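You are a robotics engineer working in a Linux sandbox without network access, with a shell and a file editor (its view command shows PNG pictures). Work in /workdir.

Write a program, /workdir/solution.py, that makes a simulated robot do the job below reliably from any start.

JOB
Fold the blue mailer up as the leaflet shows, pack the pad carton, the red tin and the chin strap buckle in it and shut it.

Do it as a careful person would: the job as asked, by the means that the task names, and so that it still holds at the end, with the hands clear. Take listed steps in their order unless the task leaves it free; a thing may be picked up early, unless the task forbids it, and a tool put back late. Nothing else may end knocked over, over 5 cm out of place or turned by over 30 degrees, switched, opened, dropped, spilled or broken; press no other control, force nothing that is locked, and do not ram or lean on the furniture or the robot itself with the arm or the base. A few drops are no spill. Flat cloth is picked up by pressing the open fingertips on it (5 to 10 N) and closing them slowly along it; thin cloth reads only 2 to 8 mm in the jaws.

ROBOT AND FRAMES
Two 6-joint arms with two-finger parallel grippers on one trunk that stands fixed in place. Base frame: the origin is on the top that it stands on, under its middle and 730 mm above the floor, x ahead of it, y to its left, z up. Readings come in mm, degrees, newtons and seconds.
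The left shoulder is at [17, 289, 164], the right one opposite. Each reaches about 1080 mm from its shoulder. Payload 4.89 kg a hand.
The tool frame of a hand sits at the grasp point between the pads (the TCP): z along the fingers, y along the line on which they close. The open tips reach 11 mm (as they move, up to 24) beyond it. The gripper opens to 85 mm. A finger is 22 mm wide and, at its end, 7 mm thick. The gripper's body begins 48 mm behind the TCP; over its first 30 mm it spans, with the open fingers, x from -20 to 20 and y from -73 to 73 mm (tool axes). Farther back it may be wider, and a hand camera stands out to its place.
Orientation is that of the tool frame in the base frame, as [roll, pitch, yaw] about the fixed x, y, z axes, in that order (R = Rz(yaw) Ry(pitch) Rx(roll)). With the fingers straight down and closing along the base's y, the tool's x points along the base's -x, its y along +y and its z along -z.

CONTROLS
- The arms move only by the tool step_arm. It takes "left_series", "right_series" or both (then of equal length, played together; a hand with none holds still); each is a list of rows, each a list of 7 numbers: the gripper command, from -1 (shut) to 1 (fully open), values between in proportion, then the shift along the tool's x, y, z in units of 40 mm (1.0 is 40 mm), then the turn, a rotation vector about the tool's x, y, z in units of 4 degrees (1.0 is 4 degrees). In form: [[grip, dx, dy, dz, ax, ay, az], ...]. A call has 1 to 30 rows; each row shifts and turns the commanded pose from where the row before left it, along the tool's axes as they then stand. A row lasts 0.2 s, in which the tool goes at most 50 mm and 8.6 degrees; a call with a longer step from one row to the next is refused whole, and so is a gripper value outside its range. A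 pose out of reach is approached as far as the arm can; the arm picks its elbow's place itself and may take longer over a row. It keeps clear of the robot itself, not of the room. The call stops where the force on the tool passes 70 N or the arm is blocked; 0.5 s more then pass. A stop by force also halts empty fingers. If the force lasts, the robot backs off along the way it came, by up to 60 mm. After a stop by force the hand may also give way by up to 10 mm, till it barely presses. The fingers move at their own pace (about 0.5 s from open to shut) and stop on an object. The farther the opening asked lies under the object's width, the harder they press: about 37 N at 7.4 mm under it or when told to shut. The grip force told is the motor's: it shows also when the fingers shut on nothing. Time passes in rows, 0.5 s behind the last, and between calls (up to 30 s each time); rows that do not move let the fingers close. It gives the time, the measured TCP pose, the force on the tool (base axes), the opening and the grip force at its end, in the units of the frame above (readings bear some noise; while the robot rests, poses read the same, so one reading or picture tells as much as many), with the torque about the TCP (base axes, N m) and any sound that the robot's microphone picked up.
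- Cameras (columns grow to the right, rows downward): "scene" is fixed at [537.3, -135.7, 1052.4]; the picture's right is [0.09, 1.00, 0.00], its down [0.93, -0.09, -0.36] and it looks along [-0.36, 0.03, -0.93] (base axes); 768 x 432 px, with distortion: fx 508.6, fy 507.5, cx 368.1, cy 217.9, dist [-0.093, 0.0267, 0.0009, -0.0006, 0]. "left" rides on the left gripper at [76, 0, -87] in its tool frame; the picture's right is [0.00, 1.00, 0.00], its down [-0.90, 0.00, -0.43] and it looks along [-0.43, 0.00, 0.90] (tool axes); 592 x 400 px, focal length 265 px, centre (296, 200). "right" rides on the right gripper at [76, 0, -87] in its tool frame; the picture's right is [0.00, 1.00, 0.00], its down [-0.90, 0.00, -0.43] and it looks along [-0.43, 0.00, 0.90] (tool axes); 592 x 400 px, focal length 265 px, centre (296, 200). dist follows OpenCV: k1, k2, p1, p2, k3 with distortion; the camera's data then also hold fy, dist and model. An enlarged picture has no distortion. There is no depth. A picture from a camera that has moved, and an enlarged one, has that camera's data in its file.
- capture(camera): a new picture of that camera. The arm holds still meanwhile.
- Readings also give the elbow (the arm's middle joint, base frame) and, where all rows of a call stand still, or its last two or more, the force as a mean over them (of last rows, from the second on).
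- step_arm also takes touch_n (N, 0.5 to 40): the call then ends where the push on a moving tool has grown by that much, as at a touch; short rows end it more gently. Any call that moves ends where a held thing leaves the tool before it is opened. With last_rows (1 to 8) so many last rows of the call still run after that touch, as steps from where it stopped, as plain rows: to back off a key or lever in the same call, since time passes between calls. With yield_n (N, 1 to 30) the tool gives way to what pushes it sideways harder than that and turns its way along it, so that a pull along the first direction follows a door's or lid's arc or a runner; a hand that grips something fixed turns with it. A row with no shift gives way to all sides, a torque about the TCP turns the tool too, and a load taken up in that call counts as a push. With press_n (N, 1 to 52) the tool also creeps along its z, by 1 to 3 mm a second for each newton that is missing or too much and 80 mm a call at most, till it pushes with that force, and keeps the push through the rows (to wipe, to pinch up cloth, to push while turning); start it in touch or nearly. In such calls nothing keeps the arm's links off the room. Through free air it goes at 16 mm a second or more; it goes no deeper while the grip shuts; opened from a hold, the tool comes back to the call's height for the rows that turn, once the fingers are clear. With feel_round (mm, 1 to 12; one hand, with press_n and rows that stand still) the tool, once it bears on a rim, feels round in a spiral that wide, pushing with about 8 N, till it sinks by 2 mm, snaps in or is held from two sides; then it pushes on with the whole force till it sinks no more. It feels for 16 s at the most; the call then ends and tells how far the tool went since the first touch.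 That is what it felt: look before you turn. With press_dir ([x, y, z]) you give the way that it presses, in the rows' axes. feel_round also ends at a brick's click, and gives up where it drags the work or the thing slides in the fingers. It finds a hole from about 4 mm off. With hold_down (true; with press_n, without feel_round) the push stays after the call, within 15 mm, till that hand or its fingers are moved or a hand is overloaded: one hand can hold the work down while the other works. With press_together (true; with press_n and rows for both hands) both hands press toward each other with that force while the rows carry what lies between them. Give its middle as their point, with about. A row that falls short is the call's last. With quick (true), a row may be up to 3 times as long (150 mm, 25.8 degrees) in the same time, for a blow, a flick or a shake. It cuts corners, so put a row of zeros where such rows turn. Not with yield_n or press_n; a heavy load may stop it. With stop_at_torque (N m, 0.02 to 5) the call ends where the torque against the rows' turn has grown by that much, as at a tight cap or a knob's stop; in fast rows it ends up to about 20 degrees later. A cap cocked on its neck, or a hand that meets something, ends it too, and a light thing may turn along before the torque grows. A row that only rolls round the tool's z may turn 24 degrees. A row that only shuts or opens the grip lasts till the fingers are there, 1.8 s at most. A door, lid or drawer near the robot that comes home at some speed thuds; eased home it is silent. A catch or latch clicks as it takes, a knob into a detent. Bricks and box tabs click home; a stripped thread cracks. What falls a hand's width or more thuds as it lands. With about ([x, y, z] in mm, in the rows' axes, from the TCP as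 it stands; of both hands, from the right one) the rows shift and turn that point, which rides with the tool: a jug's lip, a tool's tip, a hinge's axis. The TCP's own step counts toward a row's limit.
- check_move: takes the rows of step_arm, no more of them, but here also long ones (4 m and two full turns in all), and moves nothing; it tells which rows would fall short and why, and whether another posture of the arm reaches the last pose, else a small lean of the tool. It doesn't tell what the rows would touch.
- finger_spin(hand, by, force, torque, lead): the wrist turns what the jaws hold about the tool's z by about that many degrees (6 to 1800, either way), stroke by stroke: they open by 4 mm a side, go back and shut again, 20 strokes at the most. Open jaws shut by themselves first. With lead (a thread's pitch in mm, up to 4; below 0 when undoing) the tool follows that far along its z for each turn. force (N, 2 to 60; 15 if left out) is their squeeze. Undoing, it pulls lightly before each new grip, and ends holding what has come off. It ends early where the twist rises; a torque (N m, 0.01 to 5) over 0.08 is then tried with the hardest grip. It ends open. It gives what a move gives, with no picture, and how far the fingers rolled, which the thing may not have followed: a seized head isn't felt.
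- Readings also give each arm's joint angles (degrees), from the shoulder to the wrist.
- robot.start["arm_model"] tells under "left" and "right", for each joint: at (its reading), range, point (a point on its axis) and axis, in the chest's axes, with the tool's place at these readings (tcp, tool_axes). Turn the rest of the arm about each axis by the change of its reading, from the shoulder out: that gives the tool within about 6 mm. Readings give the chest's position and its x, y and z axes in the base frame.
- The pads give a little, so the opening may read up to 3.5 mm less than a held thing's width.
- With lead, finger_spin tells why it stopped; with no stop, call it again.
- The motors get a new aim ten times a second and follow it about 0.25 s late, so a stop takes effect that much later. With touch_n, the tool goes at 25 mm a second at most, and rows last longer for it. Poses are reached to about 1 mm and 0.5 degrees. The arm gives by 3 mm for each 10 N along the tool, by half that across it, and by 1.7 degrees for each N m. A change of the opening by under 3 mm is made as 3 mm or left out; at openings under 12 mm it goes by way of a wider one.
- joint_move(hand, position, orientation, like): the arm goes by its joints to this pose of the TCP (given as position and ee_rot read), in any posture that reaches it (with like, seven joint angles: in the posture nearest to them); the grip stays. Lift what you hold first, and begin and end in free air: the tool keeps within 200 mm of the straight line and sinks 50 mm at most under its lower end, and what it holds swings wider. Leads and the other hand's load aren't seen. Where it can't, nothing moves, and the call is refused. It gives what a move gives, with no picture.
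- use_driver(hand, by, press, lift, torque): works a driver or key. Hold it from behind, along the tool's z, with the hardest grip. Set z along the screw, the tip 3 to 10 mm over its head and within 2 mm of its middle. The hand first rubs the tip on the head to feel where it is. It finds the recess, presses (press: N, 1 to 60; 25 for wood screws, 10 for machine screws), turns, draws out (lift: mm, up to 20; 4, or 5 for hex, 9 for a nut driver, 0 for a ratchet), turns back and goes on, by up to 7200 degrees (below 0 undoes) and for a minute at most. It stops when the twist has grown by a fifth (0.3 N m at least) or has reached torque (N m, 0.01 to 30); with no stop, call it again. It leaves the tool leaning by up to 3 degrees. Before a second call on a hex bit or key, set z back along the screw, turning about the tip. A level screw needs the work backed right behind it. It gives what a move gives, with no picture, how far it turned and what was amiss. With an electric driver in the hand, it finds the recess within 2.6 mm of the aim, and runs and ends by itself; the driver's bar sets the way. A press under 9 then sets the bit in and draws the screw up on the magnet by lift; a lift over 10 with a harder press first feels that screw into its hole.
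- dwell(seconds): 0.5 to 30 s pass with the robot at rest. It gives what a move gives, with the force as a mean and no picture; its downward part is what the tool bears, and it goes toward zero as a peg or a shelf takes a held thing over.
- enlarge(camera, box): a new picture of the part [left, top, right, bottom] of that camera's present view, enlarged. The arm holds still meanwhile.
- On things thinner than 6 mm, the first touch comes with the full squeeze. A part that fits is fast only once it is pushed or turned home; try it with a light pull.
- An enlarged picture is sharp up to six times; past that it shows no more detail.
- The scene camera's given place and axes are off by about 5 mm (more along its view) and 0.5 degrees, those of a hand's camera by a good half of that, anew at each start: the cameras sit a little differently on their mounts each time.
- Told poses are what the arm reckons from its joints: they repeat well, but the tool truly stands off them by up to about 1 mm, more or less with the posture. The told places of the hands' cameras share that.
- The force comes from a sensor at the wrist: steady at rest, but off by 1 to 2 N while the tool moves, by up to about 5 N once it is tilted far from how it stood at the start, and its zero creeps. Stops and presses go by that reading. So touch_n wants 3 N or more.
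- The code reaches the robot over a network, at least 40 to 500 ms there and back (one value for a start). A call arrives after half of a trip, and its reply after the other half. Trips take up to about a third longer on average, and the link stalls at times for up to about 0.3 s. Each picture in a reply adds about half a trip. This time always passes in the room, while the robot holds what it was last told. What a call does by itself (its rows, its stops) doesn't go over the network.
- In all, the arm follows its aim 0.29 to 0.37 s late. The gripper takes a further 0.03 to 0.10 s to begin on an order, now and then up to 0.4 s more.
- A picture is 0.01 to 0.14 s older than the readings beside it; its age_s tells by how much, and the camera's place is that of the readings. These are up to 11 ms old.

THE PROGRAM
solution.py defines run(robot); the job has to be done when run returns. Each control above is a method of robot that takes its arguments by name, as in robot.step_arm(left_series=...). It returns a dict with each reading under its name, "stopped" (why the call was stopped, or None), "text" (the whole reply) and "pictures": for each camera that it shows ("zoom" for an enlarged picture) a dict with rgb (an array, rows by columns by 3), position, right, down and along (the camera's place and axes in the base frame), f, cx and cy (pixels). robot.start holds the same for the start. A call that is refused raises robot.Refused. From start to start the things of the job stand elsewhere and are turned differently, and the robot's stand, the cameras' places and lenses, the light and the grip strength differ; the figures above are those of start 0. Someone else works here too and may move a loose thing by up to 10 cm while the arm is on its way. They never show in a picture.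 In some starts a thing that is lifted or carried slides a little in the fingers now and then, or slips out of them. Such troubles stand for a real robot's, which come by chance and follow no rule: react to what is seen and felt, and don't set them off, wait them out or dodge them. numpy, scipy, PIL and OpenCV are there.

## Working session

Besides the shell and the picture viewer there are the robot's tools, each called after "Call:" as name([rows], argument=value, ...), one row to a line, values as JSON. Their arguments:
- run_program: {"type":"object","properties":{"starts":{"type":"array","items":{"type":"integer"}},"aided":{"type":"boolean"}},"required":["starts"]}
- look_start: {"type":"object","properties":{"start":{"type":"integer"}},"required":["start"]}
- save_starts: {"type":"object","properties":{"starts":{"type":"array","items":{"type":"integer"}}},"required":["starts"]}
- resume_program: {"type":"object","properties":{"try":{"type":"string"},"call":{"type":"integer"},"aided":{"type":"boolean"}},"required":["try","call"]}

Start 0 reads:
t: 0.0
left_position: [548.7, 116.8, 269.4]
left_ee_rot: [180.0, 0.0, -180.0]
left_contact_force: [0.0, 0.0, 0.0]
left_wrist_torque: [0.0, 0.0, 0.0]
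left_finger_gap: 85.2
left_finger_force: 0.1
left_joint angles: [18.3, 10.0, 0.0, 90.5, 100.5, 90.0, 18.3]
left_elbow: [128.0, 389.9, 583.1]
right_position: [663.1, -305.3, 290.1]
right_ee_rot: [-180.0, 0.0, 180.0]
right_contact_force: [0.0, 0.0, 0.0]
right_wrist_torque: [0.0, 0.0, 0.0]
right_finger_gap: 85.2
right_finger_force: 0.1
right_joint angles: [-1.8, 14.9, 0.0, 81.4, 96.3, 90.0, -1.8]
right_elbow: [169.0, -416.8, 575.1]
chest position: [0.0, 0.1, 164.0]
chest axes: [[1.0, -0.0002, 0.0], [0.0002, 1.0, 0.0], [0.0, 0.0, 1.0]]
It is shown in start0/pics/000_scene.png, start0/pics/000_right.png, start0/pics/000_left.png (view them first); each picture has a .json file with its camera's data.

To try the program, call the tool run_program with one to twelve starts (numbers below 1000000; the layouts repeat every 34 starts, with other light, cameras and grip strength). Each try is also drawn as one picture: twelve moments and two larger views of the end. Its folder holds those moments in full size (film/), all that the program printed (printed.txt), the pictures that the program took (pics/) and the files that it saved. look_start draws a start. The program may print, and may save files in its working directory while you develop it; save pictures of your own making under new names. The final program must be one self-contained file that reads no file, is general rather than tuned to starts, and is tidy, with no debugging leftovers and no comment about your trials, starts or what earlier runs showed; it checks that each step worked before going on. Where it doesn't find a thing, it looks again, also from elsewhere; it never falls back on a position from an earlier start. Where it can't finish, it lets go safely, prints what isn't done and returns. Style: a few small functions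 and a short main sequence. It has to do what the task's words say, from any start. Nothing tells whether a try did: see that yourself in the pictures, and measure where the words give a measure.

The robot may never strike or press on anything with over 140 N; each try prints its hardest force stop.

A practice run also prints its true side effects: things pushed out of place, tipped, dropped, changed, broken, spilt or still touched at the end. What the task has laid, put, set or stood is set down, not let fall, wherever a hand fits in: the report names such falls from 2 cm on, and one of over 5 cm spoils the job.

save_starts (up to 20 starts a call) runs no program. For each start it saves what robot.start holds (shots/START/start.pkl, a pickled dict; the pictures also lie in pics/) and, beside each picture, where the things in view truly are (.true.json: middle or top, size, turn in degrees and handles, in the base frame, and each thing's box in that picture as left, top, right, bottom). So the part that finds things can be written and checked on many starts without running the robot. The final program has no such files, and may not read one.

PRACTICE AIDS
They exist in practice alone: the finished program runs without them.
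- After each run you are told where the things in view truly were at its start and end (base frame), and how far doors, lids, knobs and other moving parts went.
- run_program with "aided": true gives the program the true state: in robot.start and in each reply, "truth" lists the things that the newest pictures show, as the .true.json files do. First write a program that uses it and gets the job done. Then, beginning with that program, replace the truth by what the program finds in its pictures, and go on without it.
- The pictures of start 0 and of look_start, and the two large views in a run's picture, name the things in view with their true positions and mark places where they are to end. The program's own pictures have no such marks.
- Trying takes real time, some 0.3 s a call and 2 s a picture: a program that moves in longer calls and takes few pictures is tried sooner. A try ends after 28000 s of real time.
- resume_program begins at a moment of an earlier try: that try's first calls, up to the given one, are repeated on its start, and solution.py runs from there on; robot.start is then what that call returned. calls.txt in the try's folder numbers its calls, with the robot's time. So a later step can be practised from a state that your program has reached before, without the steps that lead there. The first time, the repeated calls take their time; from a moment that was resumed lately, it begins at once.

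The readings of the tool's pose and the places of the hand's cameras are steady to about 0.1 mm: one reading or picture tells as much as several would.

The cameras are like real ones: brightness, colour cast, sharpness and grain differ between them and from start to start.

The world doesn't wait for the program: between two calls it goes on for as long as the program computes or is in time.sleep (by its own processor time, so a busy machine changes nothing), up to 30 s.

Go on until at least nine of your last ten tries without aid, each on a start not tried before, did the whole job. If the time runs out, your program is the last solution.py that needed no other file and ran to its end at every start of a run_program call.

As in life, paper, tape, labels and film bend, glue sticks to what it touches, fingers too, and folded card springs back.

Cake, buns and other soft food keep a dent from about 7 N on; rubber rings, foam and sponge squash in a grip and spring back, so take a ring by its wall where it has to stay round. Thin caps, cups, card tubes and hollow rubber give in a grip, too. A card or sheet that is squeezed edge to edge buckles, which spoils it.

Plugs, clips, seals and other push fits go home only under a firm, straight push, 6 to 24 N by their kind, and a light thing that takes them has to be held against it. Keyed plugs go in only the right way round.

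```bash
cd /workdir; ls -laR . | head -50; cat start0/pics/*.json; nproc; free -g; python3 -V
```

```text
.:
total 16
drwxr-xr-x  4 agent agent 4096 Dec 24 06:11 .
drwxr-xr-x 22 root  root  4096 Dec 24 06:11 ..
drwxr-xr-x  2 agent agent 4096 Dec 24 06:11 pics
drwxr-xr-x  3 agent agent 4096 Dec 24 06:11 start0

./pics:
total 8
drwxr-xr-x 2 agent agent 4096 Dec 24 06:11 .
drwxr-xr-x 4 agent agent 4096 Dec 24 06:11 ..

./start0:
total 12
drwxr-xr-x 3 agent agent 4096 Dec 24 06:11 .
drwxr-xr-x 4 agent agent 4096 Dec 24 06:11 ..
drwxr-xr-x 2 agent agent 4096 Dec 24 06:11 pics

./start0/pics:
total 1044
drwxr-xr-x 2 agent agent   4096 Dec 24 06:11 .
drwxr-xr-x 3 agent agent   4096 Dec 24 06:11 ..
-rw-r--r-- 1 agent agent    190 Jan  1  1970 000_left.json
-rw-r--r-- 1 agent agent 327195 Jan  1  1970 000_left.png
-rw-r--r-- 1 agent agent    195 Jan  1  1970 000_right.json
-rw-r--r-- 1 agent agent 266161 Jan  1  1970 000_right.png
-rw-r--r-- 1 agent agent    273 Jan  1  1970 000_scene.json
-rw-r--r-- 1 agent agent 452960 Jan  1  1970 000_scene.png
{"position": [472.5, 116.6, 355.1], "right": [0.0001, 1.0, -0.0016], "down": [0.903, 0.0006, 0.4295], "along": [0.4295, -0.0015, -0.903], "f": 264.8, "cx": 296.0, "cy": 200.0, "age_s": 0.03}{"position": [586.8, -304.3, 376.7], "right": [0.0006, 1.0, -0.0006], "down": [0.9027, -0.0003, 0.4304], "along": [0.4304, -0.0008, -0.9027], "f": 264.8, "cx": 296.0, "cy": 200.0, "age_s": 0.044}{"position": [537.3, -135.7, 1052.4], "right": [0.0947, 0.9955, 0.0], "down": [0.9293, -0.0884, -0.3585], "along": [-0.3569, 0.034, -0.9335], "f": 508.6, "cx": 368.1, "cy": 217.9, "fy": 507.5, "dist": [-0.093, 0.0267, 0.0009, -0.0006, 0], "model": "radial", "age_s": 0.101}2
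               total        used        free      shared  buff/cache   available
Mem:               3           0           3           0           0           3
Swap:              0           0           0
Python 3.13.15
```

View /workdir/start0/pics/000_scene.png

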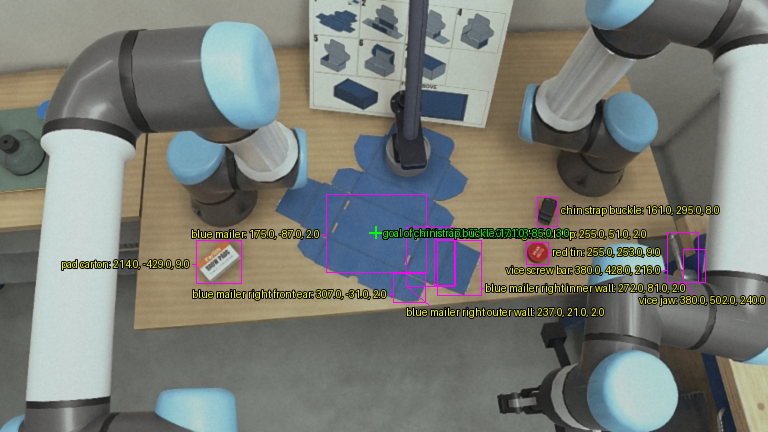

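View /workdir/start0/pics/000_right.png

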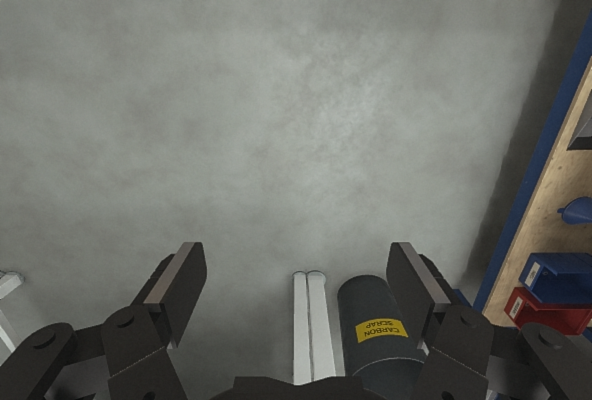

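View /workdir/start0/pics/000_left.png

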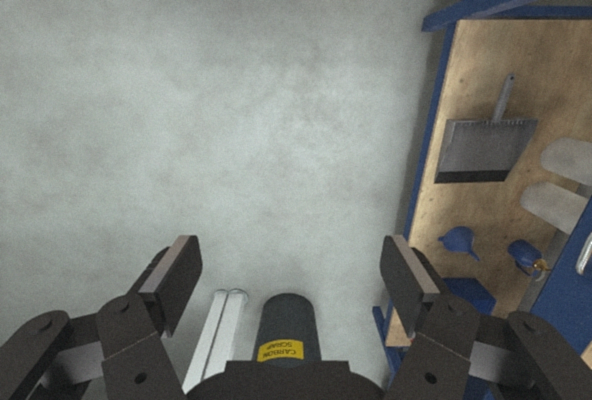

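Call:
save_starts(starts=[0,1,2,3,4,5,6,7,8,9,10,11,12,13,14,15,16,17,18,19])

```text
shots/0: start.pkl, pics/000_scene.true.json, pics/000_right.true.json, pics/000_left.true.json
shots/1: start.pkl, pics/000_scene.true.json, pics/000_right.true.json, pics/000_left.true.json
shots/2: start.pkl, pics/000_scene.true.json, pics/000_right.true.json, pics/000_left.true.json
shots/3: start.pkl, pics/000_scene.true.json, pics/000_right.true.json, pics/000_left.true.json
shots/4: start.pkl, pics/000_scene.true.json, pics/000_right.true.json, pics/000_left.true.json
shots/5: start.pkl, pics/000_scene.true.json, pics/000_right.true.json, pics/000_left.true.json
shots/6: start.pkl, pics/000_scene.true.json, pics/000_right.true.json, pics/000_left.true.json
shots/7: start.pkl, pics/000_scene.true.json, pics/000_right.true.json, pics/000_left.true.json
shots/8: start.pkl, pics/000_scene.true.json, pics/000_right.true.json, pics/000_left.true.json
shots/9: start.pkl, pics/000_scene.true.json, pics/000_right.true.json, pics/000_left.true.json
shots/10: start.pkl, pics/000_scene.true.json, pics/000_right.true.json, pics/000_left.true.json
shots/11: start.pkl, pics/000_scene.true.json, pics/000_right.true.json, pics/000_left.true.json
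shots/12: start.pkl, pics/000_scene.true.json, pics/000_right.true.json, pics/000_left.true.json
shots/13: start.pkl, pics/000_scene.true.json, pics/000_right.true.json, pics/000_left.true.json
shots/14: start.pkl, pics/000_scene.true.json, pics/000_right.true.json, pics/000_left.true.json
shots/15: start.pkl, pics/000_scene.true.json, pics/000_right.true.json, pics/000_left.true.json
shots/16: start.pkl, pics/000_scene.true.json, pics/000_right.true.json, pics/000_left.true.json
shots/17: start.pkl, pics/000_scene.true.json, pics/000_right.true.json, pics/000_left.true.json
shots/18: start.pkl, pics/000_scene.true.json, pics/000_right.true.json, pics/000_left.true.json
shots/19: start.pkl, pics/000_scene.true.json, pics/000_right.true.json, pics/000_left.true.json
```

Call:
look_start(start=1)

```text
t: 0.0
left_position: [592.7, 442.3, 309.1]
left_ee_rot: [-180.0, 0.0, 180.0]
left_contact_force: [0.0, 0.0, 0.0]
left_wrist_torque: [0.0, 0.0, 0.0]
left_finger_gap: 85.2
left_finger_force: 0.0
left_joint angles: [-17.0, 3.5, 0.0, 91.9, 95.4, 90.0, -17.0]
left_elbow: [87.0, 421.1, 588.1]
right_position: [554.6, -84.0, 296.8]
right_ee_rot: [179.9, 0.0, 179.9]
right_contact_force: [0.0, 0.0, 0.0]
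right_wrist_torque: [0.0, 0.0, 0.0]
right_finger_gap: 85.2
right_finger_force: 0.1
right_joint angles: [21.2, 12.6, 0.0, 83.3, 95.9, 89.9, 21.3]
right_elbow: [143.8, -379.9, 579.1]
chest position: [0.0, 0.2, 164.0]
chest axes: [[1.0, -0.0002, 0.0], [0.0002, 1.0, 0.0], [0.0, 0.0, 1.0]]
pictures: runs/002_start1/pics/000_scene.png, runs/002_start1/pics/000_right.png, runs/002_start1/pics/000_left.png
```

Call:
save_starts(starts=[20,21,22,23,24,25,26,27,28,29,30,31,32,33])

```text
shots/20: start.pkl, pics/000_scene.true.json, pics/000_right.true.json, pics/000_left.true.json
shots/21: start.pkl, pics/000_scene.true.json, pics/000_right.true.json, pics/000_left.true.json
shots/22: start.pkl, pics/000_scene.true.json, pics/000_right.true.json, pics/000_left.true.json
shots/23: start.pkl, pics/000_scene.true.json, pics/000_right.true.json, pics/000_left.true.json
shots/24: start.pkl, pics/000_scene.true.json, pics/000_right.true.json, pics/000_left.true.json
shots/25: start.pkl, pics/000_scene.true.json, pics/000_right.true.json, pics/000_left.true.json
shots/26: start.pkl, pics/000_scene.true.json, pics/000_right.true.json, pics/000_left.true.json
shots/27: start.pkl, pics/000_scene.true.json, pics/000_right.true.json, pics/000_left.true.json
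shots/28: start.pkl, pics/000_scene.true.json, pics/000_right.true.json, pics/000_left.true.json
shots/29: start.pkl, pics/000_scene.true.json, pics/000_right.true.json, pics/000_left.true.json
shots/30: start.pkl, pics/000_scene.true.json, pics/000_right.true.json, pics/000_left.true.json
shots/31: start.pkl, pics/000_scene.true.json, pics/000_right.true.json, pics/000_left.true.json
shots/32: start.pkl, pics/000_scene.true.json, pics/000_right.true.json, pics/000_left.true.json
shots/33: start.pkl, pics/000_scene.true.json, pics/000_right.true.json, pics/000_left.true.json
```

```bash
cd /workdir; cat shots/0/pics/000_scene.true.json; echo; python3 -c "
import pickle
s=pickle.load(open('shots/0/start.pkl','rb'))
for k,v in s.items():
    if k!='pictures': print(k, v)
print({k:(v if k!='rgb' else v.shape) for k,v in s['pictures']['scene'].items()})
"
```

```text
{"time_s": 0.0, "things": [{"name": "blue mailer", "centre": [175.0, -87.0, 2.0], "size": [186.0, 113.0, 3.0], "yaw": 60.0, "tilt": 0, "foot_top_z": [0.0, 3.0], "box": [326, 194, 426, 272]}, {"name": "pad carton", "centre": [214.0, -429.0, 9.0], "size": [80.0, 48.0, 17.0], "yaw": 128.0, "tilt": 0, "foot_top_z": [0.0, 17.0], "box": [196, 240, 241, 283]}, {"name": "blue mailer inside", "top": [171.0, -85.0, 3.0], "size": [142.0, 86.0], "yaw": 60.0}, {"name": "red tin", "centre": [255.0, 253.0, 9.0], "size": [44.0, 44.0, 17.0], "yaw": 139.0, "tilt": 0, "foot_top_z": [0.0, 17.0], "box": [526, 242, 548, 264]}, {"name": "chin strap buckle", "centre": [161.0, 295.0, 8.0], "size": [67.0, 37.0, 16.0], "yaw": -29.0, "tilt": 0, "foot_top_z": [0.0, 16.0], "box": [537, 197, 557, 226]}, {"name": "vice screw bar", "centre": [380.0, 428.0, 216.0], "handles": [[380.0, 426.0, 216.0]], "moves": "turns", "axis": [0.0, 1.0, 0.0],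 "pivot": [380.0, 444.0, 216.0], "now": -0.0, "shut_open": [0.0, 200.0], "box": [667, 232, 698, 282]}, {"name": "blue mailer right inner wall", "centre": [272.0, 81.0, 2.0], "handles": [[283.0, 101.0, 2.0]], "moves": "turns", "axis": [0.87, -0.5, 0.0], "pivot": [256.0, 54.0, 2.0], "now": 0.0, "shut_open": [90.0, 0.0], "box": [437, 240, 481, 295]}, {"name": "blue mailer right front ear", "centre": [307.0, -31.0, 2.0], "handles": [[314.0, -12.0, 2.0]], "moves": "turns", "axis": [0.87, -0.5, 0.0], "pivot": [297.0, -54.0, 2.0], "now": -0.0, "shut_open": [90.0, 0.0], "box": [393, 273, 425, 302]}, {"name": "blue mailer right wall top", "centre": [255.0, 51.0, 2.0], "moves": "turns", "axis": [0.87, -0.5, 0.0], "pivot": [253.0, 48.0, 2.0], "now": 0.0, "shut_open": [90.0, 0.0], "box": [434, 239, 455, 285]}, {"name": "vice jaw", "centre": [380.0, 502.0, 240.0], "moves": "slides", "axis": [0.0, -1.0, 0.0], "now": -0.0, "shut_open": [0.0, 80.0], "box": [683, 249, 705, 282]}, {"name": "blue mailer right outer wall", "centre": [237.0, 21.0, 2.0], "moves": "turns", "axis": [0.87, -0.5, 0.0], "pivot": [221.0, -6.0, 2.0], "now": -0.0, "shut_open": [90.0, 0.0], "box": [406, 227, 454, 286]}]}
stopped None
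text t: 0.0
left_position: [548.7, 116.8, 269.4]
left_ee_rot: [180.0, 0.0, -180.0]
left_contact_force: [0.0, 0.0, 0.0]
left_wrist_torque: [0.0, 0.0, 0.0]
left_finger_gap: 85.2
left_finger_force: 0.1
left_joint angles: [18.3, 10.0, 0.0, 90.5, 100.5, 90.0, 18.3]
left_elbow: [128.0, 389.9, 583.1]
right_position: [663.1, -305.3, 290.1]
right_ee_rot: [-180.0, 0.0, 180.0]
right_contact_force: [0.0, 0.0, 0.0]
right_wrist_torque: [0.0, 0.0, 0.0]
right_finger_gap: 85.2
right_finger_force: 0.1
right_joint angles: [-1.8, 14.9, 0.0, 81.4, 96.3, 90.0, -1.8]
right_elbow: [169.0, -416.8, 575.1]
chest position: [0.0, 0.1, 164.0]
chest axes: [[1.0, -0.0002, 0.0], [0.0002, 1.0, 0.0], [0.0, 0.0, 1.0]]
t 0.0
left_position [548.7, 116.8, 269.4]
left_ee_rot [180.0, 0.0, -180.0]
left_contact_force [0.0, 0.0, 0.0]
left_wrist_torque [0.0, 0.0, 0.0]
left_finger_gap 85.2
left_finger_force 0.1
left_joint angles [18.3, 10.0, 0.0, 90.5, 100.5, 90.0, 18.3]
left_elbow [128.0, 389.9, 583.1]
right_position [663.1, -305.3, 290.1]
right_ee_rot [-180.0, 0.0, 180.0]
right_contact_force [0.0, 0.0, 0.0]
right_wrist_torque [0.0, 0.0, 0.0]
right_finger_gap 85.2
right_finger_force 0.1
right_joint angles [-1.8, 14.9, 0.0, 81.4, 96.3, 90.0, -1.8]
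right_elbow [169.0, -416.8, 575.1]
chest position [0.0, 0.1, 164.0]
chest axes [[1.0, -0.0002, 0.0], [0.0002, 1.0, 0.0], [0.0, 0.0, 1.0]]
arm_model {'left': {'at': [18.32, 9.98, 0.0, 90.48, 100.46, 89.98, 18.32], 'range': [[-170.0, 170.0], [-95.0, 112.0], [0.0, 0.0], [2.0, 164.0], [-66.0, 273.0], [-170.0, 170.0], [-175.0, 175.0]], 'point': [[60.0, 420.0, 0.0], [16.6, 289.0, 0.0], [16.6, 289.0, 0.0], [127.7, 390.2, 418.6], [493.7, 269.0, 347.4], [453.8, 148.5, 347.4], [548.7, 117.0, 247.4]], 'axis': [[0.0, 0.0, -1.0], [0.3143, 0.9493, 0.0], [0.0, 0.0, 0.0], [0.3143, 0.9493, 0.0], [-0.3143, -0.9493, 0.0], [0.9493, -0.3143, 0.0], [0.0001, 0.0003, 1.0]], 'slides': [False, False, False, False, False, False, False], 'tcp': [548.7, 117.0, 105.4], 'tool_axes': [[-1.0, 0.0, 0.0001], [0.0, 1.0, -0.0003], [-0.0001, -0.0003, -1.0]]}, 'right': {'at': [-1.84, 14.89, 0.0, 81.36, 96.29, 89.96, -1.8], 'range': [[-170.0, 170.0], [-95.0, 112.0], [0.0, 0.0], [2.0, 164.0], [-66.0, 273.0], [-170.0, 170.0], [-175.0, 175.0]], 'point': [[60.0, -420.0, 0.0], [64.4, -282.1, 0.0], [64.4, -282.1, 0.0], [169.4, -416.5, 410.8], [558.9, -429.0, 368.1], [562.9, -302.1, 368.1], [663.0, -305.2, 268.2]], 'axis': [[0.0, 0.0, 1.0], [0.0321, 0.9995, 0.0], [0.0, 0.0, 0.0], [0.0321, 0.9995, 0.0], [-0.0321, -0.9995, 0.0], [-0.9995, 0.0321, -0.0007], [0.0007, 0.0006, -1.0]], 'slides': [False, False, False, False, False, False, False], 'tcp': [663.1, -305.2, 126.1], 'tool_axes': [[-1.0, 0.0007, -0.0007], [0.0007, 1.0, 0.0006], [0.0007, 0.0006, -1.0]]}}
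{'position': array([ 537.3, -135.7, 1052.4]), 'right': array([0.0947, 0.9955, 0.    ]), 'down': array([ 0.9293, -0.0884, -0.3585]), 'along': array([-0.3569,  0.034 , -0.9335]), 'f': 508.6, 'cx': 368.1, 'cy': 217.9, 'fy': 507.5, 'dist': array([-0.093 ,  0.0267,  0.0009, -0.0006,  0.    ]), 'model': 'radial', 'age_s': 0.101, 'rgb': (432, 768, 3)}
```

View /workdir/runs/002_start1/pics/000_scene.png

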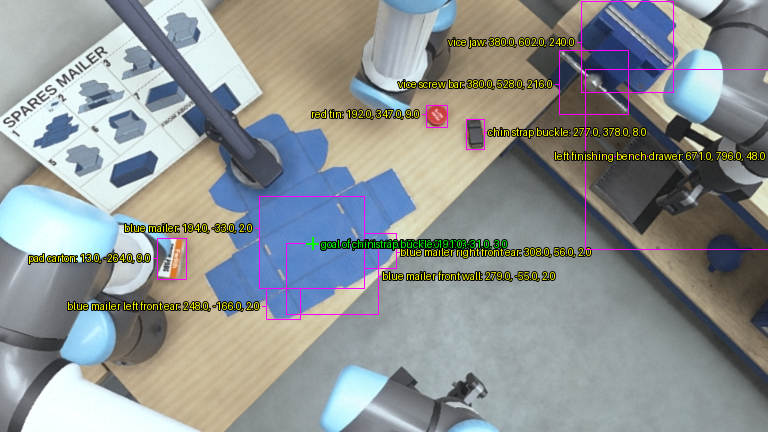

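```bash
cd /workdir; mkdir -p tmp; cat > tmp/mont.py <<'E'
import pickle, numpy as np, cv2, json
for b in range(3):
    ims=[]
    for i in range(b*12,b*12+12):
        if i<34:
            s=pickle.load(open(f'shots/{i}/start.pkl','rb'))
            im=s['pictures']['scene']['rgb'][:,:,::-1].copy()
            im=cv2.resize(im,(640,360),interpolation=cv2.INTER_AREA)
            cv2.putText(im,str(i),(5,25),0,1,(0,0,255),2)
        else: im=np.zeros((360,640,3),np.uint8)
        ims.append(im)
    cv2.imwrite(f'tmp/m{b}.png',np.vstack([np.hstack(ims[r*3:r*3+3]) for r in range(4)]))
for i in range(34):
    s=pickle.load(open(f'shots/{i}/start.pkl','rb'))
    t=json.load(open(f'shots/{i}/pics/000_scene.true.json'))['things']
    d={x['name']:x for x in t}
    print(i, np.round(s['pictures']['scene']['position']), end=' ')
    for n in ['blue mailer','blue mailer inside','pad carton','red tin','chin strap buckle']:
        if n in d: x=d[n]; print(n[-6:], [int(v) for v in x.get('centre',x.get('top'))], [int(v) for v in x['size']], int(x['yaw']), end=' | ')
        else: print(n,'MISSING',end=' | ')
    print()
E
python3 tmp/mont.py
```

```text
0 [ 537. -136. 1052.] mailer [175, -87, 2] [186, 113, 3] 60 | inside [171, -85, 3] [142, 86] 60 | carton [214, -429, 9] [80, 48, 17] 128 | ed tin [255, 253, 9] [44, 44, 17] 139 | buckle [161, 295, 8] [67, 37, 16] -29 | 
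1 [ 372.  -50. 1147.] mailer [194, -33, 2] [186, 113, 3] 75 | inside [191, -31, 3] [142, 86] 75 | carton [13, -264, 9] [80, 48, 17] -53 | ed tin [192, 347, 9] [44, 44, 17] 174 | buckle [277, 378, 8] [67, 37, 16] 140 | 
2 [ 345.   14. 1085.] mailer [228, -16, 2] [186, 113, 3] 87 | inside [224, -16, 3] [142, 86] 87 | carton [262, -329, 9] [80, 48, 17] -100 | ed tin [214, 319, 9] [44, 44, 17] 8 | buckle [90, 266, 8] [67, 37, 16] 80 | 
3 [ 448.   58. 1133.] mailer [253, -30, 2] [186, 113, 3] 91 | inside [249, -31, 3] [142, 86] 91 | carton [-5, -256, 9] [80, 48, 17] 95 | ed tin [170, 230, 9] [44, 44, 17] -98 | buckle [241, 331, 8] [67, 37, 16] -136 | 
4 [ 545.   17. 1004.] mailer [232, 57, 2] [186, 113, 3] 78 | inside [228, 58, 3] [142, 86] 78 | carton [59, -234, 9] [80, 48, 17] -86 | ed tin [330, 318, 9] [44, 44, 17] 106 | buckle [129, 293, 8] [67, 37, 16] -42 | 
5 [624. 499. 885.] mailer [225, 10, 2] [186, 113, 3] 103 | inside [221, 9, 3] [142, 86] 103 | carton [142, -269, 9] [80, 48, 17] 165 | ed tin [64, 159, 9] [44, 44, 17] 12 | chin strap buckle MISSING | 
6 [ 322.  -74. 1067.] mailer [264, 57, 2] [186, 113, 3] 92 | inside [260, 57, 3] [142, 86] 92 | carton [83, -261, 9] [80, 48, 17] 36 | ed tin [129, 285, 9] [44, 44, 17] 4 | buckle [63, 272, 8] [67, 37, 16] -91 | 
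7 [ 500.   55. 1034.] mailer [163, -19, 2] [186, 113, 3] 77 | inside [159, -18, 3] [142, 86] 77 | carton [116, -305, 9] [80, 48, 17] 159 | ed tin [106, 224, 9] [44, 44, 17] 50 | buckle [332, 166, 8] [67, 37, 16] 38 | 
8 [583. 720. 674.] mailer [234, -94, 2] [186, 113, 3] 53 | inside [231, -92, 3] [142, 86] 53 | carton [316, -286, 9] [80, 48, 17] 25 | ed tin [160, 318, 9] [44, 44, 17] 46 | buckle [163, 222, 8] [67, 37, 16] -164 | 
9 [662. 594. 657.] mailer [260, -99, 2] [186, 113, 3] 120 | inside [256, -101, 3] [142, 86] 120 | carton [329, -392, 9] [80, 48, 17] 114 | ed tin [286, 184, 9] [44, 44, 17] 63 | buckle [66, 164, 8] [67, 37, 16] -171 | 
10 [460. 576. 836.] mailer [255, -20, 2] [186, 113, 3] 103 | blue mailer inside MISSING | carton [239, -368, 9] [80, 48, 17] 171 | red tin MISSING | buckle [186, 249, 8] [67, 37, 16] -175 | 
11 [511. 619. 642.] mailer [223, -59, 2] [186, 113, 3] 55 | inside [220, -57, 3] [142, 86] 55 | carton [171, -344, 9] [80, 48, 17] 164 | ed tin [260, 231, 9] [44, 44, 17] 159 | buckle [26, 236, 8] [67, 37, 16] -45 | 
12 [ 366.   58. 1177.] mailer [210, 54, 2] [186, 113, 3] 118 | inside [207, 52, 3] [142, 86] 118 | carton [127, -237, 9] [80, 48, 17] -128 | ed tin [213, 283, 9] [44, 44, 17] 141 | buckle [37, 292, 8] [67, 37, 16] -39 | 
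13 [750. 551. 594.] mailer [255, -90, 2] [186, 113, 3] 97 | inside [251, -91, 3] [142, 86] 97 | carton [214, -405, 9] [80, 48, 17] 38 | ed tin [219, 290, 9] [44, 44, 17] 147 | buckle [104, 225, 8] [67, 37, 16] 38 | 
14 [ 357.   34. 1085.] mailer [246, 5, 2] [186, 113, 3] 107 | inside [242, 4, 3] [142, 86] 107 | carton [108, -284, 9] [80, 48, 17] 113 | ed tin [41, 171, 9] [44, 44, 17] -130 | buckle [230, 281, 8] [67, 37, 16] 147 | 
15 [ 378.  -18. 1138.] mailer [255, -113, 2] [186, 113, 3] 84 | inside [251, -112, 3] [142, 86] 84 | carton [294, -417, 9] [80, 48, 17] -48 | ed tin [178, 269, 9] [44, 44, 17] -111 | buckle [58, 200, 8] [67, 37, 16] 155 | 
16 [611. 606. 700.] mailer [265, -80, 2] [186, 113, 3] 99 | inside [261, -80, 3] [142, 86] 99 | carton [193, -385, 9] [80, 48, 17] -26 | ed tin [280, 229, 9] [44, 44, 17] -5 | buckle [89, 91, 8] [67, 37, 16] -135 | 
17 [678. 387. 844.] mailer [258, -18, 2] [186, 113, 3] 94 | inside [254, -19, 3] [142, 86] 94 | carton [251, -311, 9] [80, 48, 17] 13 | red tin MISSING | buckle [177, 287, 8] [67, 37, 16] 32 | 
18 [ 322.  -74. 1108.] mailer [242, -80, 2] [186, 113, 3] 99 | inside [238, -81, 3] [142, 86] 99 | carton [261, -421, 9] [80, 48, 17] -144 | ed tin [81, 88, 9] [44, 44, 17] 111 | buckle [117, 250, 8] [67, 37, 16] 59 | 
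19 [804. 554. 818.] mailer [235, 5, 2] [186, 113, 3] 86 | inside [231, 5, 3] [142, 86] 86 | carton [194, -347, 9] [80, 48, 17] 107 | red tin MISSING | buckle [209, 327, 8] [67, 37, 16] -52 | 
20 [ 522.   72. 1098.] mailer [248, -29, 2] [186, 113, 3] 102 | inside [244, -30, 3] [142, 86] 102 | carton [223, -367, 9] [80, 48, 17] 79 | ed tin [248, 305, 9] [44, 44, 17] 160 | buckle [303, 212, 8] [67, 37, 16] -124 | 
21 [ 330. -138. 1074.] mailer [229, -31, 2] [186, 113, 3] 70 | inside [225, -30, 3] [142, 86] 70 | carton [251, -427, 9] [80, 48, 17] -90 | ed tin [205, 224, 9] [44, 44, 17] -86 | buckle [92, 267, 8] [67, 37, 16] -121 | 
22 [ 452.  274. 1402.] mailer [198, -20, 2] [186, 113, 3] 117 | inside [194, -22, 3] [142, 86] 117 | carton [247, -378, 9] [80, 48, 17] -39 | ed tin [230, 256, 9] [44, 44, 17] 10 | buckle [132, 266, 8] [67, 37, 16] -173 | 
23 [664. 582. 620.] mailer [224, -164, 2] [186, 113, 3] 70 | inside [220, -163, 3] [142, 86] 70 | carton [318, -388, 9] [80, 48, 17] -154 | ed tin [186, 114, 9] [44, 44, 17] -8 | buckle [305, 251, 8] [67, 37, 16] 45 | 
24 [688. 700. 974.] mailer [262, -208, 2] [186, 113, 3] 51 | inside [259, -206, 3] [142, 86] 51 | carton [286, -461, 9] [80, 48, 17] 51 | ed tin [290, 193, 9] [44, 44, 17] -86 | buckle [234, 94, 8] [67, 37, 16] -95 | 
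25 [ 917.  666. 1520.] mailer [261, -16, 2] [186, 113, 3] 117 | inside [258, -18, 3] [142, 86] 117 | carton [325, -311, 9] [80, 48, 17] 66 | ed tin [45, 180, 9] [44, 44, 17] -107 | buckle [304, 210, 8] [67, 37, 16] -150 | 
26 [ 482.  293. 1006.] mailer [228, 17, 2] [186, 113, 3] 119 | inside [225, 15, 3] [142, 86] 119 | carton [113, -259, 9] [80, 48, 17] -159 | ed tin [191, 293, 9] [44, 44, 17] 167 | buckle [306, 219, 8] [67, 37, 16] -142 | 
27 [ 479.  126. 1011.] mailer [246, -157, 2] [186, 113, 3] 55 | inside [242, -155, 3] [142, 86] 55 | carton [273, -511, 9] [80, 48, 17] -122 | ed tin [198, 167, 9] [44, 44, 17] 121 | buckle [104, 205, 8] [67, 37, 16] -42 | 
28 [ 480.   -0. 1150.] mailer [302, 55, 2] [186, 113, 3] 84 | inside [298, 56, 3] [142, 86] 84 | carton [176, -262, 9] [80, 48, 17] 109 | ed tin [313, 329, 9] [44, 44, 17] 176 | buckle [124, 272, 8] [67, 37, 16] 122 | 
29 [ 379.   24. 1078.] mailer [161, 23, 2] [186, 113, 3] 84 | inside [157, 23, 3] [142, 86] 84 | carton [20, -285, 9] [80, 48, 17] 103 | ed tin [179, 269, 9] [44, 44, 17] 63 | buckle [105, 258, 8] [67, 37, 16] 74 | 
30 [ 400.  188. 1101.] mailer [173, 13, 2] [186, 113, 3] 98 | inside [169, 13, 3] [142, 86] 98 | carton [11, -234, 9] [80, 48, 17] -52 | ed tin [277, 174, 9] [44, 44, 17] 93 | buckle [227, 290, 8] [67, 37, 16] -59 | 
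31 [397. 550. 656.] mailer [280, -154, 2] [186, 113, 3] 71 | inside [276, -152, 3] [142, 86] 71 | carton [280, -492, 9] [80, 48, 17] -48 | ed tin [316, 119, 9] [44, 44, 17] 178 | buckle [149, 129, 8] [67, 37, 16] -116 | 
32 [ 406. -168. 1070.] mailer [287, -54, 2] [186, 113, 3] 97 | inside [283, -55, 3] [142, 86] 97 | carton [216, -365, 9] [80, 48, 17] -136 | ed tin [156, 158, 9] [44, 44, 17] -5 | buckle [2, 209, 8] [67, 37, 16] -143 | 
33 [611. 589. 646.] mailer [207, -77, 2] [186, 113, 3] 126 | inside [204, -80, 3] [142, 86] 126 | carton [264, -371, 9] [80, 48, 17] -43 | ed tin [204, 171, 9] [44, 44, 17] -177 | buckle [200, 266, 8] [67, 37, 16] 75 | 
```

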